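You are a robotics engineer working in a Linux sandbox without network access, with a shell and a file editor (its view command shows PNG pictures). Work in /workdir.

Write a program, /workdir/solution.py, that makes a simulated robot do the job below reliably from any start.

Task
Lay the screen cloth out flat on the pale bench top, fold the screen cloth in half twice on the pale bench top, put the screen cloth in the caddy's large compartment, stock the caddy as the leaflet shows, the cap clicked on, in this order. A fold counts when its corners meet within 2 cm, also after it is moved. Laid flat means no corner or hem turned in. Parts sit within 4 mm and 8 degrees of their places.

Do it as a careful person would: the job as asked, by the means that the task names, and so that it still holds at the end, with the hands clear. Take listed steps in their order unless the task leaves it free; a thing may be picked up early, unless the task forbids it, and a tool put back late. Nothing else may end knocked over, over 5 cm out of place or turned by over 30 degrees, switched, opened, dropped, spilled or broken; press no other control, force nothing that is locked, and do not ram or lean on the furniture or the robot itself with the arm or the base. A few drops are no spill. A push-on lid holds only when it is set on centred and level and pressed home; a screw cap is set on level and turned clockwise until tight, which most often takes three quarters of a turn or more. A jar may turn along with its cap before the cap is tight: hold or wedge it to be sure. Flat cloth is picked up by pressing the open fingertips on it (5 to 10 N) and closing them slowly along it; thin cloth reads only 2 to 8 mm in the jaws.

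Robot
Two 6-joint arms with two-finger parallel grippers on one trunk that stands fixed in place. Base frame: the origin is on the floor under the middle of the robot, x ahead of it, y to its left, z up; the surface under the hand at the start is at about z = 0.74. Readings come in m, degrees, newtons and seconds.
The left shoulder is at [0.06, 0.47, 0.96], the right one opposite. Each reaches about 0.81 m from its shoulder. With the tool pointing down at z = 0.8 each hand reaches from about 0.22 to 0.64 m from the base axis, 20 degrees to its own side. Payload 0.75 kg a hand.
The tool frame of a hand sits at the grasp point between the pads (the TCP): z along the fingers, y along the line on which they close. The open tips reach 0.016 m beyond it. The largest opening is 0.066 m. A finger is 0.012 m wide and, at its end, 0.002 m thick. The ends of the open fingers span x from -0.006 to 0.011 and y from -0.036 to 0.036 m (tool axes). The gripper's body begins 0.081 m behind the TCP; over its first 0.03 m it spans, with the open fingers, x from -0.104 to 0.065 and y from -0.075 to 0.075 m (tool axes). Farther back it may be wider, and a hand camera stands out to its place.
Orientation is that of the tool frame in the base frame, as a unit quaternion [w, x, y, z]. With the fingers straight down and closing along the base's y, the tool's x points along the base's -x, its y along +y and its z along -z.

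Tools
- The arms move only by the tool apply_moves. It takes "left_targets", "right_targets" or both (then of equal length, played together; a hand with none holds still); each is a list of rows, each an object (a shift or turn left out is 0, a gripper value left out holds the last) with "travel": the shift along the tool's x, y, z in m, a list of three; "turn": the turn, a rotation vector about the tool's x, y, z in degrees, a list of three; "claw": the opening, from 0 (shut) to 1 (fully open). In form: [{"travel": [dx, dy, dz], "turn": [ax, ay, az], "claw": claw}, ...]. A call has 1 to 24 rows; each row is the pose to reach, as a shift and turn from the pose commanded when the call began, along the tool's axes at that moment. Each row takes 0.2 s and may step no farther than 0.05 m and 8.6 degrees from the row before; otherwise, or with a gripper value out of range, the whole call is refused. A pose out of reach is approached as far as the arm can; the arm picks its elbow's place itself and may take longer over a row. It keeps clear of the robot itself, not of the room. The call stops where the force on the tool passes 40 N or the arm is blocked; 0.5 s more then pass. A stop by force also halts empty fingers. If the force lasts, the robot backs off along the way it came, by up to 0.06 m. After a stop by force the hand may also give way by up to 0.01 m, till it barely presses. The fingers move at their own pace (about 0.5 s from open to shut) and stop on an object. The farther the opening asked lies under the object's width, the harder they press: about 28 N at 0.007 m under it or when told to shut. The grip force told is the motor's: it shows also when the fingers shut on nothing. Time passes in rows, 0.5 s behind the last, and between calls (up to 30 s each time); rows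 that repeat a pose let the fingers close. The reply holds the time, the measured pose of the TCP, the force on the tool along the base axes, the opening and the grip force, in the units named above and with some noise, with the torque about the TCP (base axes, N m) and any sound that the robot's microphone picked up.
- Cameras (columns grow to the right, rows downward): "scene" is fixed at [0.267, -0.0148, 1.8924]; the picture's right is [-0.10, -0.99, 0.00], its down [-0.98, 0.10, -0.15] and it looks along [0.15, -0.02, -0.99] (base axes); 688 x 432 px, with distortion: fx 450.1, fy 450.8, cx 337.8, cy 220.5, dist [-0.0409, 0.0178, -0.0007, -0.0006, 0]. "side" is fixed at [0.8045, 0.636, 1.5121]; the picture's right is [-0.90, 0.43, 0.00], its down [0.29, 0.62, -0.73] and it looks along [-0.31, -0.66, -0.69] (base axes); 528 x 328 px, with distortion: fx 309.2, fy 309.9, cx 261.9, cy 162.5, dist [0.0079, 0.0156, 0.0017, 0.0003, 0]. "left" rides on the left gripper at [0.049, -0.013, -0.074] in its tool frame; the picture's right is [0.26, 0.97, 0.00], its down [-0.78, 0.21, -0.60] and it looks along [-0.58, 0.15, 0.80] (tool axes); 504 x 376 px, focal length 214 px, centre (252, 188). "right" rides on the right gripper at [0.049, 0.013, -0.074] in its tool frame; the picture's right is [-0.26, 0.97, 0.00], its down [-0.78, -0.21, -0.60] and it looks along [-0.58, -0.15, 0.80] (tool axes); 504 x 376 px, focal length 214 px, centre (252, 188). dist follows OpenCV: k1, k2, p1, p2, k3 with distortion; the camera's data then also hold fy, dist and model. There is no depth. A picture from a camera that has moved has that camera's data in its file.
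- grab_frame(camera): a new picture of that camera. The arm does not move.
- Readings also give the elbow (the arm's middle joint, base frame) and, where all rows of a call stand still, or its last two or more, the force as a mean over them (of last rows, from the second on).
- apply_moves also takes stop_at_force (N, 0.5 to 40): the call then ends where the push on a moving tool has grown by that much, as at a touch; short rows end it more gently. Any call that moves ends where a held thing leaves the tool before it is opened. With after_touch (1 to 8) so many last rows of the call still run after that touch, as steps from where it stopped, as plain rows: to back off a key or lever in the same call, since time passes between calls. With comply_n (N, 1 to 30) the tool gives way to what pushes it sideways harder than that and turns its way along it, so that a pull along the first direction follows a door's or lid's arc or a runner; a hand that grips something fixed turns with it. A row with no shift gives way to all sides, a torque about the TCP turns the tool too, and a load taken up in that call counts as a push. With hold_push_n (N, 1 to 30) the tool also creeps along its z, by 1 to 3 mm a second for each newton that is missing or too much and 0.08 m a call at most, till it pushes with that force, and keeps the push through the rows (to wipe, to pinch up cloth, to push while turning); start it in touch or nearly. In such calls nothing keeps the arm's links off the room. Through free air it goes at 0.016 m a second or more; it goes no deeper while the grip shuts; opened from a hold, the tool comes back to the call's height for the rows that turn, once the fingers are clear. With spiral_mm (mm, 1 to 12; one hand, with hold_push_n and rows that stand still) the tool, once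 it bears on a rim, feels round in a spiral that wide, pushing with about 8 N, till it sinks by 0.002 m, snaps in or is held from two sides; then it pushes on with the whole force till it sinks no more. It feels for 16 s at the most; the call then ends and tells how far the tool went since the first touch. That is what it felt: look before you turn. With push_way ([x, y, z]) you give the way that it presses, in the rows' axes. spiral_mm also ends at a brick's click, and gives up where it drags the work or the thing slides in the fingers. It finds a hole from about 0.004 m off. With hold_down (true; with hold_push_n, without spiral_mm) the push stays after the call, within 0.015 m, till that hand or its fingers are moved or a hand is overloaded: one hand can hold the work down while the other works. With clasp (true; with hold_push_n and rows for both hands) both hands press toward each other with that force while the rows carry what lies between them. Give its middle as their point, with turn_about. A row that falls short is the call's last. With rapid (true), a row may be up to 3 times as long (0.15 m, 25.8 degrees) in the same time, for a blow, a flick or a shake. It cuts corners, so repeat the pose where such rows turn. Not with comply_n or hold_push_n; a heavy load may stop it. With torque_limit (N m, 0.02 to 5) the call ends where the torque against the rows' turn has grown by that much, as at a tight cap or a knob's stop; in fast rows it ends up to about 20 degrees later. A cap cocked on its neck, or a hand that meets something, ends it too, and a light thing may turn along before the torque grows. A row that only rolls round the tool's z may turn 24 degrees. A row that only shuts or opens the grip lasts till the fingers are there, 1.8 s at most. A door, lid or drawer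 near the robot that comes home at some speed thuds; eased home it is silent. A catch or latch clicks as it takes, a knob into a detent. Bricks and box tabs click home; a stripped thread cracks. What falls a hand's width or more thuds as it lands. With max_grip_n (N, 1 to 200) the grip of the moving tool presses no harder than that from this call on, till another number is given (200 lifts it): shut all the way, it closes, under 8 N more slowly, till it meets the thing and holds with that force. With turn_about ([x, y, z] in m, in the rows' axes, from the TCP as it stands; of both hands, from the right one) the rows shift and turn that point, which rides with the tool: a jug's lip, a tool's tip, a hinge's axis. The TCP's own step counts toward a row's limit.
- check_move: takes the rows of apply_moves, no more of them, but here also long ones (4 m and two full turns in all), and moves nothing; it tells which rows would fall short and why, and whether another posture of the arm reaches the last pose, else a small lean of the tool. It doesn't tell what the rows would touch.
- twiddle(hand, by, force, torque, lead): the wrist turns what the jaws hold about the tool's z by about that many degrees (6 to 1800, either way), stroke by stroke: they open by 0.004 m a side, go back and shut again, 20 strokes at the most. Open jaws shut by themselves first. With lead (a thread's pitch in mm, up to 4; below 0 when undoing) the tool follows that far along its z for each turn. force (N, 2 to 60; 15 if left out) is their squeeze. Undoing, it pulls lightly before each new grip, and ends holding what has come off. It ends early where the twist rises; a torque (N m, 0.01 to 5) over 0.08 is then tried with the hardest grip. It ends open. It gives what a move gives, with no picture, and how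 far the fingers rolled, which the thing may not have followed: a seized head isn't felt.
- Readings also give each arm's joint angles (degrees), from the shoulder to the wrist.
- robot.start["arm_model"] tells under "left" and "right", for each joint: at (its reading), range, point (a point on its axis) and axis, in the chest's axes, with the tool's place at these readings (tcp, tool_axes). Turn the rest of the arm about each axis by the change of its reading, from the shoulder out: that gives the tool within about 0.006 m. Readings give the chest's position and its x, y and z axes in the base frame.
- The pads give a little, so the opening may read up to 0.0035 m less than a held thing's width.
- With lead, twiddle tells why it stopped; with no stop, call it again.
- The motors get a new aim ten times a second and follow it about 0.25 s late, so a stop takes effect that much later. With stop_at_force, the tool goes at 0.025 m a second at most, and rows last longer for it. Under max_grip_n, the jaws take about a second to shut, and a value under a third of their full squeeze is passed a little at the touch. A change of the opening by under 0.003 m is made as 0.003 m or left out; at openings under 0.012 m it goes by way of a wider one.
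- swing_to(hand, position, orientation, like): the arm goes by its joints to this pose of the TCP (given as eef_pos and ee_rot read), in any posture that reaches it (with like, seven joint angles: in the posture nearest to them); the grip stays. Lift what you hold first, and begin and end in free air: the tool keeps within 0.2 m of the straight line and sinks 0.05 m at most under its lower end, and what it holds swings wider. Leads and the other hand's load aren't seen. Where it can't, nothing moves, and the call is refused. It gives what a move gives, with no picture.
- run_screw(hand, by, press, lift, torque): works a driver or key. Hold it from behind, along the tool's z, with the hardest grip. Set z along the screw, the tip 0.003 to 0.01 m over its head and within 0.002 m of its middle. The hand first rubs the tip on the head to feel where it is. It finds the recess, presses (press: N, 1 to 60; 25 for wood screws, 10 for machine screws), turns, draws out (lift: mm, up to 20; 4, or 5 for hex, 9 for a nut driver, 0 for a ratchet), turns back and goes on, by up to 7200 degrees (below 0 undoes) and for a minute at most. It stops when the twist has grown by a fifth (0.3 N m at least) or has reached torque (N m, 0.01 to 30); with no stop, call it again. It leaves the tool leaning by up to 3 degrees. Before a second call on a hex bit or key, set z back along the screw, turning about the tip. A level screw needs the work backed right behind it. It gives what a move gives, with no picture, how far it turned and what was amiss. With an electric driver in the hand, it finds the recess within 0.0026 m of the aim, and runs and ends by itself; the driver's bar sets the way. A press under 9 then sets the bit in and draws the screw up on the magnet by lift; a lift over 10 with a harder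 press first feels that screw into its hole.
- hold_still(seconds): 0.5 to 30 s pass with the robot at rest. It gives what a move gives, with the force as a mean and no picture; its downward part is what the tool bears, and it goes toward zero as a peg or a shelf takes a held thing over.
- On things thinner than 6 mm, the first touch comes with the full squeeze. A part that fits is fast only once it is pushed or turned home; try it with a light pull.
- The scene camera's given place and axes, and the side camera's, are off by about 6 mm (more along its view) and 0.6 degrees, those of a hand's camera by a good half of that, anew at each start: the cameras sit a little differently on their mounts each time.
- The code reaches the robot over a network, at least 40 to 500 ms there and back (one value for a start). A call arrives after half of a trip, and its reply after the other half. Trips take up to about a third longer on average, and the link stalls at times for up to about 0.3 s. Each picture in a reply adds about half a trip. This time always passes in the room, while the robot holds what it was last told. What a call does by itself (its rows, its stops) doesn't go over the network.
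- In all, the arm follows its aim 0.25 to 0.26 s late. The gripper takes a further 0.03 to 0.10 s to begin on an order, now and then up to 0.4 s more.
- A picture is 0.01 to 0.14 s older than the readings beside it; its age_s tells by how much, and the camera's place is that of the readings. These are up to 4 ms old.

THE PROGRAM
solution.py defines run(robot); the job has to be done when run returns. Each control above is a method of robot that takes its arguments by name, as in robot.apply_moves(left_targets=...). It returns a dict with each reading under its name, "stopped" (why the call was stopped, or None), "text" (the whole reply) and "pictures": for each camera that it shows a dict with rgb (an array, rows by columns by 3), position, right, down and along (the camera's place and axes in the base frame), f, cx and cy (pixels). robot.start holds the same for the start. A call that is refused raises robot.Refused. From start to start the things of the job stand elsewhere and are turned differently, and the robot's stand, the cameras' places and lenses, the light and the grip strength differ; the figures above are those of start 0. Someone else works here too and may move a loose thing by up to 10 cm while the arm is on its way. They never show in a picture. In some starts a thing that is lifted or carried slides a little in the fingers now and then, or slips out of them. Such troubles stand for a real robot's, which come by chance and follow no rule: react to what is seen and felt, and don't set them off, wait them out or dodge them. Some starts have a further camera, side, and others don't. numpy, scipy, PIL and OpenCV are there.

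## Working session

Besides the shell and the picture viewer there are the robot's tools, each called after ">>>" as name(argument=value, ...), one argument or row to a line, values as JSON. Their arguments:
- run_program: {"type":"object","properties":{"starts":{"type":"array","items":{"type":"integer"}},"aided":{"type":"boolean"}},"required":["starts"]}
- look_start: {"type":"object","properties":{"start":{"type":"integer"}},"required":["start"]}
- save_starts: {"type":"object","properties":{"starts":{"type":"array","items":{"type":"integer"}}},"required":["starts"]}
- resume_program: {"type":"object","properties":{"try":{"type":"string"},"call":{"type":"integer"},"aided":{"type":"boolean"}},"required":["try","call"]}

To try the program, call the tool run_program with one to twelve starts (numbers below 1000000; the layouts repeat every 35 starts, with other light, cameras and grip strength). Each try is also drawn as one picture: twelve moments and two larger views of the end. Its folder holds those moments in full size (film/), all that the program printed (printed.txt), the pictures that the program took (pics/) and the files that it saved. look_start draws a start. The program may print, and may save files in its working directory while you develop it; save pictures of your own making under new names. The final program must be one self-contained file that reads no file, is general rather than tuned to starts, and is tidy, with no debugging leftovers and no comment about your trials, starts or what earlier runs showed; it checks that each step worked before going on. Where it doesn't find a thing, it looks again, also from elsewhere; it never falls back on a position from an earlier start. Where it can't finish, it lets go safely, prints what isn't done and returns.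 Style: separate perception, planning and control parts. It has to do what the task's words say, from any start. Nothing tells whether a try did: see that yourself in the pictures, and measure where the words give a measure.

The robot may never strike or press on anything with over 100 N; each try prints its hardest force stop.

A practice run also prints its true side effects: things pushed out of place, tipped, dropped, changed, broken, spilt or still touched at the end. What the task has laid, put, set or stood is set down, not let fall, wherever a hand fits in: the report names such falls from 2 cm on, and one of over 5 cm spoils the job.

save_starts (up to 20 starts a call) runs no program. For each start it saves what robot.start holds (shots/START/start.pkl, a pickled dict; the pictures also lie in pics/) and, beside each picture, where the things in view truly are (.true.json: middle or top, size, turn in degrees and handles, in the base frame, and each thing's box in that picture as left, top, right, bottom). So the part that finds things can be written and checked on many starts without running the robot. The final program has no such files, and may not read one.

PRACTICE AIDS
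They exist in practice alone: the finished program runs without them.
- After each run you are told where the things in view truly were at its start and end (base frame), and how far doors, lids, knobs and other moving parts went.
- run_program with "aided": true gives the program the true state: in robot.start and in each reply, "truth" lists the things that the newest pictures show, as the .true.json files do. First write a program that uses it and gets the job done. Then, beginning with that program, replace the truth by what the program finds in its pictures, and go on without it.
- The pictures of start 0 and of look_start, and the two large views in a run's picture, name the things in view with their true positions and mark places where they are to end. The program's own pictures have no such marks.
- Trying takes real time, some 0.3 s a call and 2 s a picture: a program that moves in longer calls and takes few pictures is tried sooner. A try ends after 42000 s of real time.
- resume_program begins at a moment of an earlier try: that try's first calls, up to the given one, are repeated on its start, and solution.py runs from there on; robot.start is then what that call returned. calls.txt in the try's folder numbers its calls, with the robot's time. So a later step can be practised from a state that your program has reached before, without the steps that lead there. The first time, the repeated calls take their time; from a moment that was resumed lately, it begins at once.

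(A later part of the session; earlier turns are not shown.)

```bash
cd /workdir/dev; python3 - <<'E'
from ed import sub
sub('src/33_plan_cloth.py',("-direction(ways), unit","-direction(ways).T, unit"))
E
python3 build.py; cat > a69.py <<'E'
from a23 import *
for st,n in ((109,338),(109,704),(109,888),(140,376),(140,1001),(143,1009),(147,872),(150,771)):
    f=[f for f in files('108') if 'start%d/'%st in f and int(re.search(r'/c(\d+)',f)[1])>n][0]; b,V,d=loadc(f); b.fold_faces=direction(146); t=time.time()
    p=plan_fold_pull(ERR,b); c=b.cloth.full_corners()
    print(st,n,'%.2f'%b.cloth.share,lib.mm(length(c-np.roll(c,1,0))),lies_folded(b.cloth,1,0.001),p and (lib.mm(p[0]),{s:(lib.mm(x.place),x.tilt) for s,x in p[1].items()},{s:lib.mm(x) for s,x in p[2].items()}),'%.1f'%(time.time()-t))
E
python3 a69.py; grep -n "cap\|MISHAP" ../runs/108_start146/log.txt | cut -c1-220 | head -30; cat ../src/24_bench.py
```

```text
109 338 0.47 [147, 267, 148, 296] False ([[433, 124], [283, -97]], {'left': ([439, 93], 0.0), 'right': ([314, -91], 0.0)}, {'left': [12, 18], 'right': [-12, -18]}) 0.1
109 704 0.47 [149, 269, 144, 292] False ([[433, 125], [284, -99]], {'left': ([439, 94], 0.0), 'right': ([315, -93], 0.0)}, {'left': [11, 17], 'right': [-11, -17]}) 0.1
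109 888 0.48 [144, 278, 144, 294] False ([[437, 126], [285, -107]], {'left': ([444, 94], 0.0), 'right': ([316, -101], 0.0)}, {'left': [9, 13], 'right': [-9, -13]}) 0.1
140 376 0.47 [149, 262, 149, 293] False ([[443, 94], [294, -122]], {'left': ([449, 66], 0.0), 'right': ([325, -116], 0.0)}, {'left': [13, 20], 'right': [-13, -20]}) 0.2
140 1001 0.47 [150, 274, 140, 294] False ([[433, 85], [312, -161]], {'left': ([440, 49], 0.0), 'right': ([340, -156], 0.0)}, {'left': [8, 16], 'right': [-8, -16]}) 0.1
143 1009 0.47 [143, 267, 145, 298] False ([[433, 119], [282, -101]], {'left': ([438, 92], 0.0), 'right': ([310, -96], 0.0)}, {'left': [12, 18], 'right': [-12, -18]}) 0.2
147 872 0.47 [144, 270, 144, 297] False ([[425, 124], [274, -100]], {'left': ([431, 92], 0.0), 'right': ([301, -94], 0.0)}, {'left': [11, 17], 'right': [-11, -17]}) 0.2
150 771 0.48 [146, 279, 143, 298] False ([[459, 100], [302, -131]], {'left': ([465, 68], 0.0), 'right': ([329, -126], 0.0)}, {'left': [9, 13], 'right': [-9, -13]}) 0.2
20:[108 t251] hand sees pump cap [619.1, 168.9, 740.0] tilt 0 col 0.92 crisp 0.77 TRUE([616.0, 174.0] foot 737.0 tilt 90)
21:[108 t251] take pump cap left 52 0 30 seen ([619.1, 168.9, 740.0], 0, 0.92) TRUE([616.0, 174.0] foot 737.0 tilt 90)
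22:[108 t251] MISHAP the pump cap has moved
23:[116 t278] hand sees pump cap [619.0, 168.9, 740.0] tilt 0 col 0.90 crisp 0.77 TRUE([616.0, 174.0] foot 737.0 tilt 90)
24:[116 t278] take pump cap left 58 0 60 seen ([619.0, 168.9, 740.0], 0, 0.9) TRUE([616.0, 174.0] foot 737.0 tilt 90)
25:[116 t278] MISHAP the pump cap has moved
45:[163 t397] hand sees pump cap [619.1, 169.1, 740.0] tilt 0 col 0.91 crisp 0.77 TRUE([616.0, 174.0] foot 737.0 tilt 90)
46:[163 t397] take pump cap left 52 0 45 seen ([619.1, 169.1, 740.0], 0, 0.91) TRUE([616.0, 174.0] foot 737.0 tilt 90)
47:[163 t397] MISHAP the pump cap has moved
48:[171 t423] hand sees pump cap [619.1, 168.6, 740.0] tilt 0 col 0.88 crisp 0.76 TRUE([616.0, 174.0] foot 737.0 tilt 90)
49:[171 t423] take pump cap left 58 0 45 seen ([619.1, 168.6, 740.0], 0, 0.88) TRUE([616.0, 174.0] foot 737.0 tilt 90)
50:[171 t423] MISHAP the pump cap has moved
60:[195 t496] hand sees pump cap [619.2, 168.9, 740.0] tilt 0 col 0.91 crisp 0.77 TRUE([616.0, 174.0] foot 737.0 tilt 90)
61:[195 t496] take pump cap left 52 0 45 seen ([619.2, 168.9, 740.0], 0, 0.91) TRUE([616.0, 174.0] foot 737.0 tilt 90)
62:[195 t496] MISHAP the pump cap has moved
63:[203 t523] hand sees pump cap [619.5, 168.4, 740.0] tilt 0 col 0.89 crisp 0.76 TRUE([616.0, 174.0] foot 737.0 tilt 90)
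64:[203 t523] take pump cap left 58 0 45 seen ([619.5, 168.4, 740.0], 0, 0.89) TRUE([616.0, 174.0] foot 737.0 tilt 90)
65:[203 t523] MISHAP the pump cap has moved
78:[234 t608] hand sees pump cap [619.0, 169.5, 740.0] tilt 0 col 0.91 crisp 0.78 TRUE([616.0, 174.0] foot 737.0 tilt 90)
79:[234 t608] take pump cap left 52 0 45 seen ([619.0, 169.5, 740.0], 0, 0.91) TRUE([616.0, 174.0] foot 737.0 tilt 90)
80:[234 t608] MISHAP the pump cap has moved
81:[242 t635] hand sees pump cap [619.2, 168.3, 740.0] tilt 0 col 0.89 crisp 0.76 TRUE([616.0, 174.0] foot 737.0 tilt 90)
82:[242 t635] take pump cap left 58 0 45 seen ([619.2, 168.3, 740.0], 0, 0.89) TRUE([616.0, 174.0] foot 737.0 tilt 90)
83:[242 t635] MISHAP the pump cap has moved
97:[270 t716] hand sees pump cap [619.0, 168.8, 740.0] tilt 0 col 0.91 crisp 0.77 TRUE([616.0, 174.0] foot 737.0 tilt 90)
98:[270 t716] take pump cap left 52 0 45 seen ([619.0, 168.8, 740.0], 0, 0.91) TRUE([616.0, 174.0] foot 737.0 tilt 90)
99:[270 t716] MISHAP the pump cap has moved
100:[278 t742] hand sees pump cap [619.3, 168.6, 740.0] tilt 0 col 0.90 crisp 0.76 TRUE([616.0, 174.0] foot 737.0 tilt 90)
101:[278 t742] take pump cap left 58 0 45 seen ([619.3, 168.6, 740.0], 0, 0.9) TRUE([616.0, 174.0] foot 737.0 tilt 90)
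102:[278 t742] MISHAP the pump cap has moved


# ======================================================================================
# Perception: the caddy's sockets, and what is known of the bench
# ======================================================================================

BENCH_WIDTH, WIDTH_IN_USE = 1.24, 1.06      # leads lie along the right end
LINING = 0.004                    # the floors of the tray and the caddy lie this high above the bench
TRAY = Solid(np.zeros(2), BENCH_Z + 0.018, half=(0.04, 0.125))
CADDY = Solid(np.zeros(2), BENCH_Z + 0.036, half=(0.14, 0.106))
COMPARTMENT = Solid(np.array([-0.036, 0.0]), BENCH_Z + LINING, half=(0.1, 0.101))
SOCKETS = {     # from left to right as the leaflet has them: place in the caddy, height and middle radius of the rim
    BOTTLE: ((0.103, 0.0762), 0.0357, 0.021), BRUSH: ((0.103, 0.0282), 0.0357, 0.0103),
    TUBE: ((0.103, -0.0148), 0.0357, 0.0155), BULB: ((0.103, -0.072), 0.0252, 0.0175)}
TRUNK = [Solid(np.zeros(2), 0.843, half=(0.16, 0.284)), Solid(np.zeros(2), 0.808, half=(0.189, 0.5)),
         *(Solid(SHOULDER[side][:2], 0.885, 0.121) for side in SIDES)]      # what the arms keep clear of by themselves
COLLAR = 0.103                    # the height on the bottle of the collar over which the cap goes
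CAP_SEAT = 0.0925                 # the height on the bottle of the cap's lower edge when it is on


def rim_points(caddy, part, wider=0.0):
    place, height, radius = SOCKETS[part]
    circle = np.array([direction(angle) for angle in range(0, 360, 8)])
    return at_height(caddy.place(place) + (radius + wider) * circle, BENCH_Z + height + caddy.top - CADDY.top)


def rim_in_view(view, caddy, part):
    """Which points of a socket's rim the picture shows."""
    pixels = view.project(rim_points(caddy, part))
    return view.inside(pixels, 3) & (sample(view.hidden, pixels) == 0)


def fit_sockets(view, caddy, part, empty):
    """The caddy moved to where the empty sockets' rims shine, one of them best; and how clearly that one shows.
    Where several rims are in view, their spacing also tells how far below the camera they are."""
    shade, middle = np.log(blur(view.rgb.mean(2), 0.6) + 4), rim_points(caddy, part).mean(0)
    slope = (middle - view.pose.place)[:2] / (middle - view.pose.place)[2]

    def moved(x, y, rise=0.0, turn=0.0):
        place = middle[:2] + [x, y] + rise * slope + rot_z(turn)[:2, :2] @ (caddy.middle - middle[:2])
        return replace(caddy, middle=place, top=caddy.top + rise, yaw=caddy.yaw + turn)

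    def shine(box, which):
        hole, inner, outer, beside = (sample(shade, view.project(rim_points(box, which, wider)))
                                      for wider in (-0.0022, -0.0008, 0.0008, 0.0022))
        steps = (inner - hole).clip(-0.1, 0.3) + (outer - beside).clip(-0.1, 0.3)
        return (steps * rim_in_view(view, box, which)).mean()

    all_shine = lambda x: sum(shine(moved(*x), which) for which in [part, *empty])
    fit = max(itertools.product(np.arange(-0.015, 0.0151, 0.0015), repeat=2), key=all_shine)
    fit = climb(lambda x: shine(moved(*x), part), fit, [0.001, 0.001])
    if sum(rim_in_view(view, moved(*fit), which).mean() > 0.6 for which in empty) > 1:
        rises = np.arange(-0.006, 0.0061, 0.002) + CADDY.top - caddy.top
        fit = climb(all_shine, max(([*fit, rise, turn] for rise in rises for turn in (-1, 0, 1)), key=all_shine), [0.0005, 0.0005, 0.001, 0.5])
    return moved(*fit), shine(moved(*fit), part)


class Bench:
    """What is known of the bench top and the things on it."""

    def __init__(self, scene):
        self.corner = find_bench_corner(scene)
        self.scene = self.tray = self.caddy = self.cloth = None
        self.fold_faces = None                              # the direction from the cloth's middle to its last fold
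        self.fold_leeway = 0.0                              # by how much the outline of the folded cloth may be too large
        self.berth = 0.045                                  # how far the parts are kept from the cloth
        self.loose, self.seated = {}, []
        self.failed = {part: [] for part in PARTS}          # the ways to handle each part that have not worked
        self.update(scene)

    def place(self, back, right):
        """The point so far behind the bench's front edge and so far from its left edge."""
        return self.corner + [back, -right]

    def floor_at(self, places):
        """The height on which a part would rest; 0 off the part of the bench that is in use."""
        places = np.asarray(places)[..., :2]
        in_use = (abs(places - self.place(0.23, WIDTH_IN_USE / 2)) < [0.23, WIDTH_IN_USE / 2]).all(-1)
        lined = sum(box.beside(places) < 0 for box in (self.tray, self.caddy) if box)
        return in_use * (BENCH_Z + LINING * lined)

    def compartment(self):
        return replace(COMPARTMENT, middle=self.caddy.place(COMPARTMENT.middle), yaw=self.caddy.yaw)

    def seat(self, part):
        """The part in its place in the caddy."""
        foot = at_height(self.caddy.place(SOCKETS[BOTTLE if part is CAP else part][0]), BENCH_Z + LINING + self.caddy.top - CADDY.top)
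        return Sighting(part, foot + (part is CAP) * CAP_SEAT * UP, UP)

    def without_seated(self, view, but=None):
        for part in self.seated:
            view = view if part is but else hide(view, self.seat(part), margin=4)
        return view

    def in_seat(self, view, part):
        """The part, if a picture from close by shows it in its place."""
        seat = self.seat(part)
        seen = fit_seated(self.without_seated(view, but=part) if part is not CAP else view, seat, CADDY.top)
        log('in_seat', part.name, mm(seen.middle - seat.middle), 'tilt %.1f score %.2f' % (seen.tilt, seen.score), true_part(RIG[0], part))  #D
        shot(view, 'seat', seen.pieces())  #D
        return seen if seen.score > 0.42 and length(seen.middle - seat.middle) < 0.007 and seen.tilt < 7 else None

    def work_area(self, margin=0.0):
        """The part of the bench that the work on the cloth needs."""
        return Solid(self.place(0.25, 0.68), 0, margin, (0.3, 0.34))

    def in_the_way(self):
        """The loose parts that stand in the work area or by the cloth."""
        near_cloth = lambda sighting: self.cloth is not None and self.cloth.depth(sighting.balls()).max() > -self.berth
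        return [part for part, sighting in self.loose.items() if (part is not BRUSH or not self.tray.beside(sighting.foot) < 0)
                and (self.work_area().beside(sighting.middle) < 0 or near_cloth(sighting))]

    def note_caddy(self, caddy):
        self.caddy = replace(caddy, yaw=wrap(caddy.yaw, 180))

    def update_boxes(self, view, only_missing=False):
        """Look for the caddy and the tray. The slim brush is too faint from afar, but its ring is on the tray."""
        tray, caddy = find_box(view, TRAY, "tray", self.floor_at), find_box(view, CADDY, "grey", self.floor_at)
        is_news = lambda seen, known: seen and (not known or not only_missing and length(seen.middle - known.middle) > 0.012)
        if is_news(caddy, self.caddy):
            self.note_caddy(caddy)
        if is_news(tray, self.tray):
            if not self.tray or BRUSH in self.loose and length(self.loose[BRUSH].foot[:2] - self.tray.middle) < 0.02:
                self.loose[BRUSH] = resting(BRUSH, tray.middle, BENCH_Z + LINING)
            self.tray = tray

    def update(self, scene):
        """Take in a picture of the scene camera."""
        self.update_boxes(scene)
        self.scene, self.cloth = scene, see_cloth(scene, self.floor_at)
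        wanted = [part for part in PARTS if part is not BRUSH and part not in self.seated]
        self.loose.update(find_parts(self.without_seated(scene), self.floor_at, wanted, self.loose, least=0.2))

    def update_from_hand(self, view, part):
        """Look for a part in a picture of a hand's camera."""
        wanted = [other for other in ([BOTTLE] if part is CAP else []) + [part] if other not in self.seated]
        found = find_parts(self.without_seated(view), self.floor_at, wanted, self.loose, least=0.33)
        for q, f in found.items(): log('hand sees', q.name, mm(f.foot), 'tilt %.0f col %.2f crisp %.2f' % (f.tilt, f.score, crispness(view, f, 2)), true_part(RIG[0], q))  #D
        self.loose.update(found)
        return found.get(part)

    def fixtures(self):
        """The robot's trunk, the leaflet that leans away at the back, the wall on the right, and the leads."""
        back = [Solid(self.place(depth + 0.3, BENCH_WIDTH / 2), BENCH_Z + top, half=(0.3, BENCH_WIDTH / 2))
                for depth, top in ((0.475, 0.07), (0.51, 0.15), (0.55, 0.3))]
        return TRUNK + back + [Solid(self.place(0.3, BENCH_WIDTH + 0.3), 2.0, half=(1.0, 0.3)),
                               Solid(self.place(0.45, 1.15), BENCH_Z + 0.012, half=(0.21, 0.07))]

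    def caddy_solids(self):
        caddy = self.caddy
        return caddy.hollow(BENCH_Z + LINING) + [Solid(caddy.place((0.0655, 0)), caddy.top, 0.0015, (0, caddy.half[1]), caddy.yaw)] + [
            Solid(caddy.place(place), BENCH_Z + height, radius + 0.001) for place, height, radius in SOCKETS.values()]

    def standing(self, without=()):
        sightings = [sighting for sighting in (*self.loose.values(), *map(self.seat, self.seated)) if sighting.part not in without]
        return [solid for sighting in sightings for solid in sighting.solids()]

    def solids(self, without=()):
        return self.fixtures() + self.tray.hollow(BENCH_Z + LINING) + self.caddy_solids() + self.standing(without)
```

```bash
cd /workdir/dev; cat ../src/23_things_view.py; sed -n 1,20p ../runs/108_start146/log.txt | cut -c1-200; ls ../runs/108_start146/s1[01]* ../runs/108_start146/s0*
```

```text
# ======================================================================================
# Perception: rigid things, found by drawing them into the picture where they fit best
# ======================================================================================

PALETTE = {     # tints, as tints() gives them
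    "wood": [(0, 0, 0), (0.01, 0.02, -0.3)],
    "cloth": [(0.02, 0.5, -0.05), (0.02, 0.3, -0.05), (0.04, 0.55, -0.5)],
    "tray": [(-0.35, -0.09, -0.1), (-0.28, -0.13, 0.05), (-0.3, -0.05, -0.7)],
    "grey": [(-0.15, -0.31, -0.4), (-0.12, -0.25, -0.52), (-0.17, -0.34, -1.0), (-0.11, -0.25, -1.2)],
    "white": [(-0.11, -0.24, 0.15), (-0.1, -0.2, -0.12)],
    "blue": [(-0.45, -0.42, -0.45), (-0.7, -0.52, -0.15), (-0.42, -0.45, 0.0), (-0.3, -0.39, 0.1)],
    "green": [(-0.6, 0.2, -0.12), (-0.45, 0.13, -0.05), (-0.36, 0.03, 0.08), (-0.55, 0.17, -0.6)],
    "red": [(0.88, -0.08, -1.0), (0.65, -0.08, -0.8)],
    "orange": [(0.12, 0.25, -0.5)],
    "dark": [(0.02, -0.14, -0.42), (0.02, -0.12, -0.8), (0.0, -0.15, -1.4)]}
TINT_WEIGHTS = np.array([1.0, 1.0, 0.3], np.float32)
CIRCLE = np.array([direction(angle) for angle in range(0, 360, 15)])


def colour_match(view, colour):
    """From 1 where a pixel has this colour to -1 where it has another; 0 where the fingers are in the way."""
    if "distances" not in view.cache:
        tint = tints(view).astype(np.float32)
        view.cache["distances"] = {name: np.min([length((tint - np.float32(shade)) * TINT_WEIGHTS) for shade in shades], 0)
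                                   for name, shades in PALETTE.items()}
    if colour not in view.cache:
        distances = view.cache["distances"]
        other = np.min([distance for name, distance in distances.items() if name != colour], 0)
        match = np.clip(2 * (other - distances[colour]) / (other + distances[colour] + 1e-6), -1, 1)
        view.cache[colour] = np.where(view.hidden, 0, match).astype(np.float32)
    return view.cache[colour]


def finger_mask(view, mount, opening):
    """The pixels that a hand's own fingers cover."""
    mask = np.zeros(view.rgb.shape[:2], np.uint8)
    for sign in (-1, 1):
        points = [[x, sign * y, 0.0148 - rise] for rise in (0, 0.03, 0.07)
                  for x in (-0.0011 - 0.18 * rise, 0.0087 + 0.21 * rise) for y in (opening / 2, opening / 2 + 0.0021 + 0.41 * rise)]
        cv2.fillConvexPoly(mask, cv2.convexHull(view.project(np.array(points), mount).astype(np.int32)), 1)
    return grow(mask, 3)


def drawing(view, pieces, zoom):
    """Convex pieces (points, colour) as the camera would see them: their numbers from 1 on, and the top left pixel."""
    outlines = [view.project(points).clip(-60, max(view.rgb.shape) + 60) for points, _ in pieces]
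    low, high = np.floor(np.vstack(outlines).min(0)) - 1, np.vstack(outlines).max(0) + 2
    labels = np.zeros(((high - low)[::-1] * zoom).astype(int), np.uint8)
    for i in np.argsort([-length(points.mean(0) - view.pose.place) for points, _ in pieces]):
        cv2.fillConvexPoly(labels, cv2.convexHull(((outlines[i] - low) * zoom * 16).astype(np.int32)), int(i) + 1, 8, 4)
    return labels, low


def agreement(view, pieces):
    """How many more pixels speak for the pieces than against them, and how many they cover."""
    size = np.ptp(view.project(np.vstack([points for points, _ in pieces])), axis=0).max()
    zoom = float(np.clip(200 / (size + 1), 0.4, 4).round(1))
    labels, low = drawing(view, pieces, zoom)
    window = np.array([[1 / zoom, 0, low[0]], [0, 1 / zoom, low[1]]])
    total = covered = 0.0
    for i, (_, colour) in enumerate(pieces):
        if colour:
            match = cv2.warpAffine(colour_match(view, colour), window, labels.shape[::-1],
                                   flags=cv2.INTER_LINEAR | cv2.WARP_INVERSE_MAP)[labels == i + 1]
            total, covered = total + match.sum(), covered + np.count_nonzero(match)
    return total / zoom ** 2, covered / zoom ** 2


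def climb(score, start, steps, rounds=2):
    """The values near start for which the score is highest."""
    start, steps = np.array(start, float), np.array(steps, float)
    for scale in (1.0, 0.4)[:rounds]:
        simplex = scale * np.vstack([np.zeros(len(start)), np.eye(len(start))])
        start = start + steps * minimize(lambda x: -score(start + steps * x), simplex[0], method="Nelder-Mead",
                                         options={"initial_simplex": simplex, "xatol": 0.04, "fatol": np.inf}).x
    return start


@dataclass(frozen=True)
class Part:
    """A part that is round about its axis. Bands are (height, radius, height, radius) in mm, and a colour."""
    name: str
    bands: tuple
    telltales: tuple              # the bands whose colours give it away
    grip_height: float
    grip_width: float
    lying_tilt: float = 90.0
    leans: tuple = (0, 12, 22, 30, 38, 45, 52)          # the angles to its axis at which the fingers may come
    soft: tuple = ()              # the bands that give in a grip

    @property
    def height(self):
        return self.bands[-1][2] / 1000

    @property
    def profile(self):
        return np.array([band[:4] for band in self.bands]).reshape(-1, 2) / 1000

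    @property
    def rings(self):
        """The heights and radii at which it ends, steps in or out, or changes colour."""
        rings = [self.bands[0][:2], self.bands[-1][2:4]]
        for below, above in zip(self.bands, self.bands[1:]):
            if abs(below[3] - above[1]) > 0.9:
                rings += [below[2:4], above[:2]]
            elif below[4] != above[4]:
                rings.append(above[:2])
        return np.array(rings) / 1000


BOTTLE = Part("screen cleaner", ((0, 17.6, 23, 18, None), (23, 18, 76.6, 18, "blue"), (76.6, 18, 86, 18, "white"),
                                 (86, 18, 90.5, 14.2, "white"), (90.5, 11.2, 103, 11.2, "white"),
                                 (103, 6.6, 118, 6.5, "white")), (1, 4), 0.064, 0.036)
CAP = Part("pump cap", ((0, 13, 31, 13, "blue"),), (0,), 0.022, 0.027)
BRUSH = Part("dusting brush", ((0, 8, 12, 8, None), (12, 8, 64.3, 8, "orange"), (64.3, 8.3, 79.2, 8.3, None),
                               (79.2, 7.5, 104, 12, "dark"), (104, 12, 112, 8.6, "dark")), (1, 4), 0.058, 0.016, 88,
             (38, 45, 52))
TUBE = Part("swab tube", ((0, 13, 34, 13, "white"), (34, 13, 74, 13, "green"), (74, 13, 78.7, 13, None),
                          (78.7, 13.4, 90, 13.4, "green")), (3,), 0.07, 0.027)
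BULB = Part("air bulb", ((0, 15, 18.4, 15, "red"), (18.4, 15, 33, 22.5, "red"), (33, 22.5, 46, 25, "red"),
                         (46, 25, 62, 20.5, "red"), (62, 20.5, 78, 7.5, "red"), (78, 5.4, 122, 1.8, "dark")),
            (3,), 0.051, 0.05, 78, soft=(1, 2, 3))
PARTS = (BOTTLE, CAP, BRUSH, TUBE, BULB)


@dataclass
class Sighting:
    """Where a part is. The score tells which share of its picture bears that out, less the share against."""
    part: Part
    foot: np.ndarray
    axis: np.ndarray
    score: float = 0.0

    def at(self, height):
        return self.foot + np.multiply.outer(height, self.axis)

    @property
    def middle(self):
        return self.at(self.part.height / 2)

    @property
    def tilt(self):
        return float(np.degrees(np.arccos(np.clip(self.axis[2], -1, 1))))

    @property
    def standing(self):
        return self.tilt < 45

    def carried(self, start, goal):
        """Where the part gets to as the hand that holds it goes from one pose to another."""
        return Sighting(self.part, goal.point(start.local(self.foot)), goal.axes @ start.axes.T @ self.axis)

    def balls(self):
        heights = np.linspace(0, self.part.height, 9)
        radii = np.interp(heights, *self.part.profile.T)
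        return np.c_[self.at(np.clip(heights, radii, np.maximum(self.part.height - radii, radii))), radii]

    def solids(self):
        if self.standing:
            return [Solid(self.foot[:2], self.at(high / 1000)[2], max(near, far) / 1000) for _, near, high, far, _ in self.part.bands]
        radius = self.part.profile[:, 1].max()
        return [Solid(self.middle[:2], self.middle[2] + radius, radius, (self.part.height / 2, 0), heading(self.axis))]

    def pieces(self):
        across = unit(np.cross(self.axis, [0.31, 0.83, 0.47]))
        circle = CIRCLE @ np.array([across, np.cross(self.axis, across)])
        rings = [self.at(height) + radius * circle for height, radius in self.part.profile]
        return [(np.vstack(rings[2 * i:2 * i + 2]), band[4]) for i, band in enumerate(self.part.bands)]

    def edges(self, eye):
        """Points on the edges that the part shows to an eye, and the ways in which the edges run there."""
        level = (eye - self.foot) @ self.axis
        towards = eye - self.at(level)
        frame = np.array([unit(towards), np.cross(self.axis, unit(towards))])
        spoke = lambda angle: np.stack([np.cos(angle), np.sin(angle)], -1) @ frame
        points, ways = [], []
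        for (low, near), (high, far) in np.delete(self.part.profile.reshape(-1, 2, 2), self.part.soft, 0):
            slope, heights = (far - near) / (high - low), np.arange(low + 0.001, high, 0.002)
            grazing = (near + slope * (level - low)) / length(towards)
            for angle in (np.arccos(grazing), -np.arccos(grazing)) if abs(grazing) < 1 else ():
                points.append(self.at(heights) + np.outer(near + slope * (heights - low), spoke(angle)))
                ways.append(np.tile(self.axis + slope * spoke(angle), (len(heights), 1)))
        for height, radius in self.part.rings:
            angles = np.arange(0, 2 * np.pi, 0.0015 / radius)
            points.append(self.at(height) + radius * spoke(angles))
            ways.append(spoke(angles + np.pi / 2))
        points, ways = np.vstack(points), np.vstack(ways)
        rays = points[:, None] + unit(eye - points)[:, None] * np.geomspace(0.001, 0.1, 12)[:, None] - self.foot
        heights = rays @ self.axis
        within = np.interp(heights, *self.part.profile.T, left=0, right=0) - length(rays - heights[..., None] * self.axis)
        shown = (within < 0.0002).all(1)
        return points[shown], ways[shown]

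    def scored(self, view):
        total, covered = agreement(view, self.pieces())
        self.score = total / max(covered, 30)
        return self


def resting(part, middle, floor, bearing=None):
    """A part with its middle over a place: standing, or lying with its top towards the bearing."""
    axis = UP if bearing is None else rot_z(bearing) @ rot_y(part.lying_tilt) @ UP
    lowest = (part.profile @ [axis[2], -length(axis[:2])]).min()
    return Sighting(part, at_height(middle[:2] - axis[:2] * part.height / 2, floor - lowest), axis)


def fit_resting(view, guess, floor):
    count = 2 if guess.standing else 3
    place = lambda x: resting(guess.part, x[:2], floor, *x[2:])
    best = climb(lambda x: agreement(view, place(x).pieces())[0], [*guess.middle[:2], heading(guess.axis)][:count],
                 [0.004, 0.004, 10][:count])
    return place(best).scored(view)


def shown_edges(view, sighting, above=0.0):
    """The pixels and normals of a part's edges in a picture, from some height up, and the weight of those not shown."""
    points, ways = sighting.edges(view.pose.place)
    pixels = view.project(points)
    shown = view.inside(pixels, 2) & (sample(view.hidden, pixels) == 0) & (points[:, 2] > above)
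    return pixels[shown], normals_of(pixels[shown], view.project(points[shown] + 0.0005 * ways[shown])), 0.1 * (~shown).sum()


def crispness(view, sighting, scale, above=0.0, fewest=10):
    """From 0 to 1: how clearly the picture has the part's edges, within scale pixels. Too few edges count as missing."""
    if ("logs", scale) not in view.cache:
        view.cache["logs", scale] = log_colours(view.rgb, 0.7 * scale) * np.float32([1.5, 1.5, 1.0])
    pixels, normals, unseen = shown_edges(view, sighting, above)
    if not len(pixels):
        return 0.0
    one, other = remap(view.cache["logs", scale], np.float32([pixels + scale * normals, pixels - scale * normals]))
    contrast = length(one - other)
    return float((contrast / (contrast + 0.15)).sum() / max(len(pixels) + unseen, fewest))


def fit_edges(view, moved, steps, starts, above=0.0):
    """The sighting, of all that moved gives for values of about the size of steps, whose edges and colours show best."""
    steps, fewest = np.array(steps), max(0.9 * len(shown_edges(view, moved(starts[0]), above)[0]), 10)
    merit = lambda x, scale: crispness(view, moved(x), scale, above, fewest) - 0.006 * np.log1p((x / steps) ** 2).sum()
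    with_colour = lambda x, scale: merit(x, scale) + 0.2 * moved(x).scored(view).score
    starts = starts[:1] + sorted(starts[1:], key=lambda x: -with_colour(x, 3))[:2]
    fits = [climb(lambda x: merit(x, 1), climb(lambda x: merit(x, 3), start, steps, 1), steps / 2, 1) for start in starts]
    best = moved(max(fits, key=lambda x: with_colour(x, 1)))
    return replace(best, score=crispness(view, best, 1, above, fewest))


def fit_held(view, guess, hand, again=True):
    """A part between the pads: it may have slid, or turned about the line on which they close."""
    def moved(x):
        turn = turn_matrix(np.radians(x[3] * hand.axes[:, 1] + x[4] * np.cross(hand.axes[:, 1], guess.axis)))
        return Sighting(guess.part, hand.place + turn @ (guess.foot - hand.place + hand.axes @ x[:3]), turn @ guess.axis)

    slides = [np.r_[-slide / 1000 * UP @ hand.axes, turn, 0] for slide in (*range(0, 41, 4), -5, -10)
              for turn in (0, -5, 5, -11, 11, -18, 18, -27, 27)]
    seen = fit_edges(view.unmasked(), moved, [0.002, 0.001, 0.002, 2, 0.7], slides)
    if again and length(seen.foot - guess.foot) > 0.006:
        return fit_held(view, seen, hand, again=False)
    return replace(seen, axis=guess.axis) if seen.axis @ guess.axis > np.cos(np.radians(3)) else seen


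def fit_seated(view, guess, above):
    """A part that should stand in its place, though maybe a little aslant or too high."""
    moved = lambda x: Sighting(guess.part, guess.foot + x[:3], unit(guess.axis + np.r_[np.radians(x[3:]), 0]))
    starts = [[x, y, 0, 0, 0] for x in (0, -0.004, 0.004) for y in (0, -0.004, 0.004)]
    return fit_edges(view, moved, [0.002, 0.002, 0.001, 1, 1], starts, above)


def guesses_at(view, part, floor_at):
    """Ways in which a part could stand or lie where one of its telltale colours shows."""
    for low, _, high, radius, colour in (part.bands[i] for i in part.telltales):
        least = 0.5 * (radius / 1000 * view.focal[0] / (view.pose.place[2] - BENCH_Z)) ** 2
        _, _, stats, centres = cv2.connectedComponentsWithStats((colour_match(view, colour) > 0.2).astype(np.uint8))
        sized = (stats[1:, cv2.CC_STAT_AREA] > least) & (stats[1:, cv2.CC_STAT_AREA] < 400 * least)
        for pixel, bearing in itertools.product(centres[1:][sized], [None, *range(0, 360, 30)]):
            band = resting(part, np.zeros(2), BENCH_Z, bearing).at((low + high) / 2000)
            middle = (view.on_plane(pixel, band[2]) - band)[:2]
            if floor_at(middle):
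                yield resting(part, middle, floor_at(middle), bearing)


def find_part(view, part, floor_at, expected):
    """The best fit of a part, standing or lying, wherever floor_at gives a floor for it; None if there is none."""
    guesses = sorted(guesses_at(view, part, floor_at), key=lambda guess: -guess.scored(view).score)
    best = [guess for guess in guesses if guess.standing][:3] + [guess for guess in guesses if not guess.standing][:3]
    fits = [fit_resting(view, guess, floor_at(guess.middle)) for guess in best + expected if floor_at(guess.middle)]
    from_close_by = view.joints is not None
    merit = lambda fit: agreement(view, fit.pieces())[0] * fit.score * (1.0 if fit.standing else 0.75)
    return max([fit for fit in fits if fit.score > 0.1 and (not from_close_by or crispness(view, fit, 2) > 0.38)],
               key=merit, default=None)


def hide(view, sighting, margin=2):
    """The same picture with a part's pixels taken out of account."""
    labels, low = drawing(view, sighting.pieces(), 1)
    covered = cv2.warpAffine(labels, np.c_[np.eye(2), low], view.rgb.shape[1::-1], flags=cv2.INTER_NEAREST) > 0
    return view.without(grow(covered, margin))


def find_parts(view, floor_at, parts, known, least):
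    """Sightings by part. What one part explains is not used for the next, for the cap is as blue as the label."""
    found = {}
    for part in parts:
        sighting = find_part(view, part, floor_at, [known[part]] if part in known else [])
        if sighting and sighting.score > least:
            found[part] = sighting
            view = hide(view, sighting)
    return found


def fit_box(view, box, colour):
    """A box on the bench, moved and turned to where its colour is."""
    moved = lambda x: replace(box, middle=x[:2], yaw=x[2])
    pieces = lambda x: [(moved(x).corners(), colour)]
    best = climb(lambda x: agreement(view, pieces(x))[0], [*box.middle, box.yaw], [0.008, 0.008, 3])
    total, covered = agreement(view, pieces(best))
    return moved(best), total / max(covered, 1)


def find_box(view, box, colour, floor_at):
    """The best fit of a box of known size anywhere on the bench; None if there is none."""
    grid, fits = Grid(np.array([0.15, -0.8]), np.array([0.8, 0.6]), 0.004), []
    match = remap(colour_match(view, colour), grid.pixels(view, box.top)) * (floor_at(grid.xy) > 0)
    for patch in blobs(shrink(grow(match > 0.1, 3), 5), smallest=box.half[0] * box.half[1] / grid.cell ** 2)[:3]:
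        middle, _, angle = cv2.minAreaRect(grid.xy[patch].astype(np.float32))
        fits += [fit_box(view, replace(box, middle=np.array(middle), yaw=wrap(angle, 90) + turn), colour) for turn in (0, 90)]
    on_wood = lambda fit: sample(wood_mask(view), view.project(at_height(fit.border(0.025), BENCH_Z))).mean()
    merits = [score * on_wood(fit) for fit, score in fits]
    return fits[np.argmax(merits)][0] if max(merits, default=0) > 0.12 else None


def find_bench_corner(view):
    """The near left corner of the bench top."""
    grid = Grid(np.array([0.05, -0.4]), np.array([0.7, 0.75]), 0.002)
    wood = remap(wood_mask(view), grid.pixels(view))
    edge = lambda shares: int(np.cumsum(shares - 0.3).argmax())
    front = edge(wood[:, grid.xy[0, :, 1] < 0.3].mean(1))
    left = grid.shape[1] - 1 - edge(wood[:front].mean(0)[::-1])
    return grid.xy[front, left]
[44 t106] CHECKPOINT ready real 142
[68 t153] hand sees air bulb [328.9, 132.1, 740.0] tilt 0 col 0.86 crisp 0.78 TRUE([325.0, 134.0] foot 740.0 tilt 0)
[68 t153] take air bulb left 0 285 15 seen ([328.9, 132.1, 740.0], 0, 0.86) TRUE([325.0, 134.0] foot 740.0 tilt 0)
[73 t162] gripped 0.0435 TRUE([325.0, 134.0] foot 740.0 tilt 0)
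[75 t164] inspect shift [-1.2, 0.5, 3.2] tilt 0.1 score 0.70 foot [328.3, 132.0, 779.7] w 0.0424 TRUE([324.0, 135.0] foot 782.0 tilt 0)
[77 t170] inspect shift [-0.5, 1.0, -0.1] tilt 0.2 score 0.66 foot [345.0, 511.7, 783.0] w 0.0418 TRUE([339.0, 511.0] foot 785.0 tilt 2)
[79 t173] inspect shift [0.3, 0.4, 0.2] tilt 0.3 score 0.65 foot [344.2, 511.9, 755.3] w 0.0418 TRUE([338.0, 511.0] foot 757.0 tilt 2)
[84 t181] down [0.5, -0.5, 1.9] [-1.1 -0.2  9.5] TRUE([340.0, 511.0] foot 739.0 tilt 2)
[87 t185] hand sees air bulb [345.2, 510.8, 740.0] tilt 0 col 0.87 crisp 0.79 TRUE([339.0, 512.0] foot 740.0 tilt 0)
[87 t185] set [346.0, 512.0, 740.0] TRUE([339.0, 512.0] foot 740.0 tilt 0)
[90 t191] f0 corners [[629, 241, 752], [568, 267, 741], [420, 227, 743], [575, 79, 751]] gaps [67, 210, 171, 153, 188, 214] open 0.31 top 0.805 
[90 t191] f0 area 0.296 sides [152.5, 166.4, 166.7, 115.1] bulge [40.5, 29.0, 32.2, 12.8] miss [25.1, 10.5, 29.0, 20.0] 
[90 t191] hems [(42.0, [501.7, 150.8]), (42.5, [550.9, 183.7]), (51.9, [527.5, 229.1]), (54.8, [531.5, 200.6])] best 5.0
[90 t191] pairs [(6.9, [427.0, 223.2], [576.5, 78.5]), (7.1, [427.0, 223.2], [628.0, 235.0]), (8.7, [576.5, 78.5], [525.3, 289.0])] best 7.0
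[90 t191] strip left [603.2, 231.8] 7 2.0 [578.5, 322.0] 60.0
[94 t205] bear {'left': ([2.5, 1.2, 8.8], 3.4, [-9.0, 4.0, 13.0])}
[95 t208] pinched {'left': ([603.2, 231.8], 7, np.float64(2.0), 0.003, [6.3, 2.7, 2.5], 14, 0)}
[96 t210] hold [0.0027]
[99 t222] DID strip
[108 t251] hand sees pump cap [619.1, 168.9, 740.0] tilt 0 col 0.92 crisp 0.77 TRUE([616.0, 174.0] foot 737.0 tilt 90)
../runs/108_start146/s075_held.jpg
../runs/108_start146/s077_held.jpg
../runs/108_start146/s079_held.jpg
../runs/108_start146/s090_f0_top.jpgls: cannot access '../runs/108_start146/s1[01]*': No such file or directory
```

```bash
cd /workdir/dev; cat ../src/52_part_skills.py
```

```text
# ======================================================================================
# Control: taking, carrying and seating parts
# ======================================================================================

PART_GRIP = 16                    # N: enough to carry and seat a part, and gentle on the cap and the bulb
NUDGES = [(-0.7, 0), (-3, 0), (-1, 2), (-1, -2), (1.8, 0),      # mm away from the shoulder and across, to find a hole
          (1, 3), (1, -3), (-4, 3), (-4, -3)]


class Handler:
    """One hand's work on one part, from the first look to letting go."""

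    def __init__(self, rig, bench, part, plan):
        self.rig, self.bench, self.part, self.plan = rig, bench, part, plan
        self.side, self.arm = plan.side, rig.arms[plan.side]
        self.grip = self.held = self.view = None          # the part is at self.held with the hand at self.grip

    def pose_for(self, foot):
        return pose_to_put(self.grip, self.held, Sighting(self.part, foot, UP), self.plan.put_yaw)

    @property
    def foot(self):
        return self.held.carried(self.grip, self.arm.pose).foot

    def check_hold(self):
        if self.arm.width < self.part.grip_width * 0.6 or "left the" in (self.rig.reply["stopped"] or ""):
            self.held = None
            raise Mishap(f"the {self.part.name} is not in the fingers")

    def go(self, path):
        stopped = self.rig.play({self.side: path})["stopped"]
        self.check_hold()
        if stopped or length(self.arm.pose.tip - self.arm.goal.tip) > 0.025:
            self.rig.resume(self.side)
            raise Mishap(f"the hand fell short: {stopped}")

    def go_to(self, pose, speed=0.08):
        self.go(straight(self.arm.goal, pose, speed))

    def take(self):
        """Look once more from close by, then grip the part."""
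        rig, plan, expected = self.rig, self.plan, self.bench.loose[self.part]
        rig.fetch(self.side, drawn_back(grasp_pose(expected, plan.take_yaw, plan.lean)), FULL_OPENING)
        seen = self.bench.update_from_hand(rig.look(self.side), self.part)
        log('take', self.part.name, plan.side, plan.lean, plan.take_yaw, plan.put_yaw, 'seen', seen and (mm(seen.foot), round(seen.tilt), round(float(seen.score), 2)), true_part(rig, self.part))  #D
        if seen is None:
            del self.bench.loose[self.part]
            raise Mishap(f"the {self.part.name} is not where it was")
        if length(seen.middle - expected.middle) > 0.012 or seen.axis @ expected.axis < 0.96:
            raise Mishap(f"the {self.part.name} has moved")
        pose = grasp_pose(seen, plan.take_yaw, plan.lean)
        if rig.move(self.side, drawn_back(pose), pose, speed=0.12, opening=wide_opening(self.part))["stopped"]:
            raise Mishap(f"the hand met something on its way to the {self.part.name}")
        rig.settle(self.side)
        if length(self.arm.pose.tip - pose.tip) > 0.004:
            raise Mishap(f"the hand does not get to the {self.part.name}")
        across = self.arm.pose.axes[:, 1]
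        self.grip, self.held = self.arm.pose, replace(seen, foot=seen.foot + across * ((self.arm.pose.place - seen.middle) @ across))
        rig.grip({self.side: 0.0}, rows=1, max_grip_n=PART_GRIP)
        log('gripped', self.arm.width, true_part(rig, self.part))  #D
        self.check_hold()
        del self.bench.loose[self.part]

    def lift(self):
        """Raise the part to carrying height, upright."""
        if self.held.standing:
            self.go_to(self.arm.goal.shifted(UP * (CARRY_Z - self.held.foot[2])))
        else:
            self.go(self.checked(raising_path(self.arm.errors, self.grip, self.held, self.bench.solids())))
        self.inspect()
        if self.foot[2] < CARRY_Z - 0.006:
            self.go_to(self.arm.goal.shifted(UP * (CARRY_Z - self.foot[2])))
            self.inspect()

    def checked(self, path):
        if path is None:
            raise Mishap(f"there is no way to carry the {self.part.name}")
        return path

    def inspect(self):
        """See how the part sits in the fingers now, and give the picture without it."""
        self.view, hand = self.rig.look(self.side), self.arm.pose
        guess = self.held.carried(self.grip, hand)
        keep(self.view, 'held', self)  #D
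        seen = fit_held(self.view, guess, hand)
        log('inspect', 'shift', mm(hand.local(seen.foot) - hand.local(guess.foot)), 'tilt %.1f' % seen.tilt, 'score %.2f' % seen.score, 'foot', mm(seen.foot), 'w', self.arm.width, true_part(self.rig, self.part))  #D
        shot(self.view, 'held', seen.pieces())  #D
        if seen.score < 0.4:
            raise Mishap(f"the {self.part.name} sits badly in the fingers")
        self.grip, self.held = hand, seen
        return hide(self.view, seen, margin=4)

    def carry(self, pose):
        hand = self.arm.goal
        self.go(self.checked(carry_path(self.arm.errors, hand, self.held.carried(self.grip, hand), pose, self.bench.solids())))

    def lower(self, deepest):
        """Go down by small steps till the hand lags behind because the part bears on something."""
        for _ in range(int(deepest / 0.003)):
            if self.arm.pose.tip[2] - self.arm.goal.tip[2] > 0.0015:
                break
            self.go_to(self.arm.goal.shifted(-UP * 0.003), speed=0.02)

    def let_go(self):
        self.rig.grip({self.side: narrow_opening(self.part)}, rows=3)
        self.held = None
        self.rig.withdraw(self.side)

    def set_down(self, foot):
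        """Stand the part on the bench, and see that it stays up."""
        self.carry(self.pose_for(at_height(foot, CARRY_Z)))
        self.inspect()
        self.go_to(self.pose_for(foot + UP * 0.016))
        self.inspect()
        self.rig.ease_down(self.side, self.pose_for(foot + UP * 0.004))
        self.go_to(self.pose_for(foot - UP * 0.002), speed=0.02)
        self.lower(0.012)
        log('down', mm(self.arm.pose.tip - self.arm.goal.tip), self.arm.force, true_part(self.rig, self.part))  #D
        self.bench.loose[self.part] = resting(self.part, foot, foot[2])
        self.let_go()
        self.bench.update_from_hand(self.rig.look(self.side), self.part)
        log('set', mm(foot), true_part(self.rig, self.part))  #D

    def stand_up(self):
        self.lift()
        self.set_down(self.plan.goal.foot)

    def lay_down(self):
        """Take a lying part to where it can be stood up."""
        pose = grasp_pose(self.plan.goal, self.plan.put_yaw, self.plan.lean)
        self.go_to(self.arm.goal.shifted(UP * 0.045))
        self.carry(pose.shifted(UP * 0.045))
        self.go_to(pose, speed=0.05)
        self.bench.loose[self.part] = self.plan.goal
        self.let_go()

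    def find_socket(self):
        """Bring the part beside its socket and see where the middle of its rim is."""
        bench = self.bench
        above = self.pose_for(at_height(bench.seat(self.part).foot, OVER_CADDY_Z))
        self.carry(peeping_pose(self.arm.errors, bench, self.grip, self.held, self.view, above, bench.solids()))
        view = bench.without_seated(self.inspect())
        caddy, shine = fit_sockets(view, bench.caddy, self.part, [part for part in SOCKETS if part not in bench.seated])
        log('socket', mm(caddy.middle - bench.caddy.middle), 'shine %.2f' % shine, 'share %.2f' % rim_in_view(view, caddy, self.part).mean(), mm(caddy.place(SOCKETS[self.part][0])))  #D
        shot(view, 'socket', [(rim_points(caddy, self.part), None)])  #D
        if shine < 0.1:
            raise Mishap(f"the socket of the {self.part.name} cannot be seen")
        bench.note_caddy(caddy)
        return rim_points(caddy, self.part).mean(0)

    def find_collar(self):
        """Bring the cap over the bottle and see where the middle of the bottle's collar is."""
        bottle = self.bench.seat(BOTTLE)
        beside = bottle.at(BOTTLE.height + 0.016) + 0.06 * unit(at_height(self.foot - bottle.foot, 0))
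        if self.foot[2] < bottle.at(COLLAR)[2]:
            self.carry(self.pose_for(at_height(beside, OVER_CADDY_Z + 0.04)))
            self.go_to(self.pose_for(beside))
        self.go_to(self.pose_for(bottle.at(BOTTLE.height + 0.016)))
        seen = fit_seated(self.inspect(), bottle, CADDY.top)
        log('bottle', mm(seen.at(COLLAR)), '%.2f tilt %.1f' % (seen.score, seen.tilt), true_part(self.rig, BOTTLE))  #D
        shot(self.view, 'bottle', seen.pieces())  #D
        if seen.score < 0.4:
            raise Mishap(f"the {BOTTLE.name} cannot be seen in its socket")
        self.go_to(self.pose_for(seen.at(BOTTLE.height + 0.008)))
        return seen.at(COLLAR)

    def gets_down(self, rim, depth):
        """Lower the part's foot so far below a rim; False if the hand lags behind."""
        self.go_to(self.pose_for(rim - UP * depth), speed=0.03)
        log('sunk', depth, mm(self.foot - rim), self.arm.force, true_part(self.rig, self.part))  #D
        return self.foot[2] < rim[2] - depth + min(depth / 2, 0.006)

    def sink(self, find_hole, depths):
        """Lower the part's foot into a hole by stages, trying round about if it bears on the rim."""
        for nudge in NUDGES:
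            hole = find_hole()
            aim = hole + rot_z(heading(hole - SHOULDER[self.side])) @ at_height(nudge, 0) / 1000
            aim += at_height(0.0015 * self.arm.goal.axes[:, 2], 0)       # seen aslant, the foot seems too far ahead
            self.go_to(self.pose_for(aim + UP * 0.015))
            self.inspect()
            self.rig.ease_down(self.side, self.pose_for(aim + UP * 0.003))
            log('above', mm(self.foot - hole), true_part(self.rig, self.part))  #D
            if all(self.gets_down(aim, depth) for depth in depths):
                return
            self.go_to(self.pose_for(aim + UP * 0.022))
        raise Mishap(f"the {self.part.name} does not go in")

    def seat(self):
        """Stand the part in its socket."""
        self.lift()
        self.sink(self.find_socket, (0.009, 0.015, SOCKETS[self.part][1] - LINING + 0.001))
        self.let_go()

    def put_on_bottle(self):
        """Set the cap on the bottle's collar."""
        self.lift()
        self.sink(self.find_collar, [0.009])
        self.go_to(self.arm.goal.shifted(-UP * 0.003), speed=0.03)
        self.let_go()


def press_cap(rig, top):
    """Press on the top of the cap with the right hand's shut fingers; True if it clicks."""
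    arm, radial = rig.arms["right"], heading(top - SHOULDER["right"])
    pose = reaching(arm.errors, top + at_height(0.005 * direction(radial), 0.0), radial, tilt=6)
    push = -UP - at_height(0.35 * direction(radial), 0)             # the soft arm gives outwards
    rig.fetch("right", pose.shifted(UP * 0.04), 0.0)
    rig.move("right", pose.shifted(UP * 0.016))
    rig.ease_down("right", pose.shifted(UP * 0.004))
    rig.move("right", pose, speed=0.02)
    idle = arm.force[2]
    for depth in np.arange(0.01, 0.085, 0.008):
        stopped = rig.move("right", pose.shifted(push * depth), speed=0.03)["stopped"]
        log('press', round(depth, 3), mm(arm.pose.tip - pose.tip), arm.force, true_part(rig, CAP))  #D
        if stopped or "snap" in rig.heard or abs(arm.force[2] - idle) > 30 or length(arm.pose.tip - pose.tip) > 0.009:
            break
    rig.move("right", pose, pose.shifted(UP * 0.02), speed=0.05)
    rig.withdraw("right")
    return "snap" in rig.heard
```

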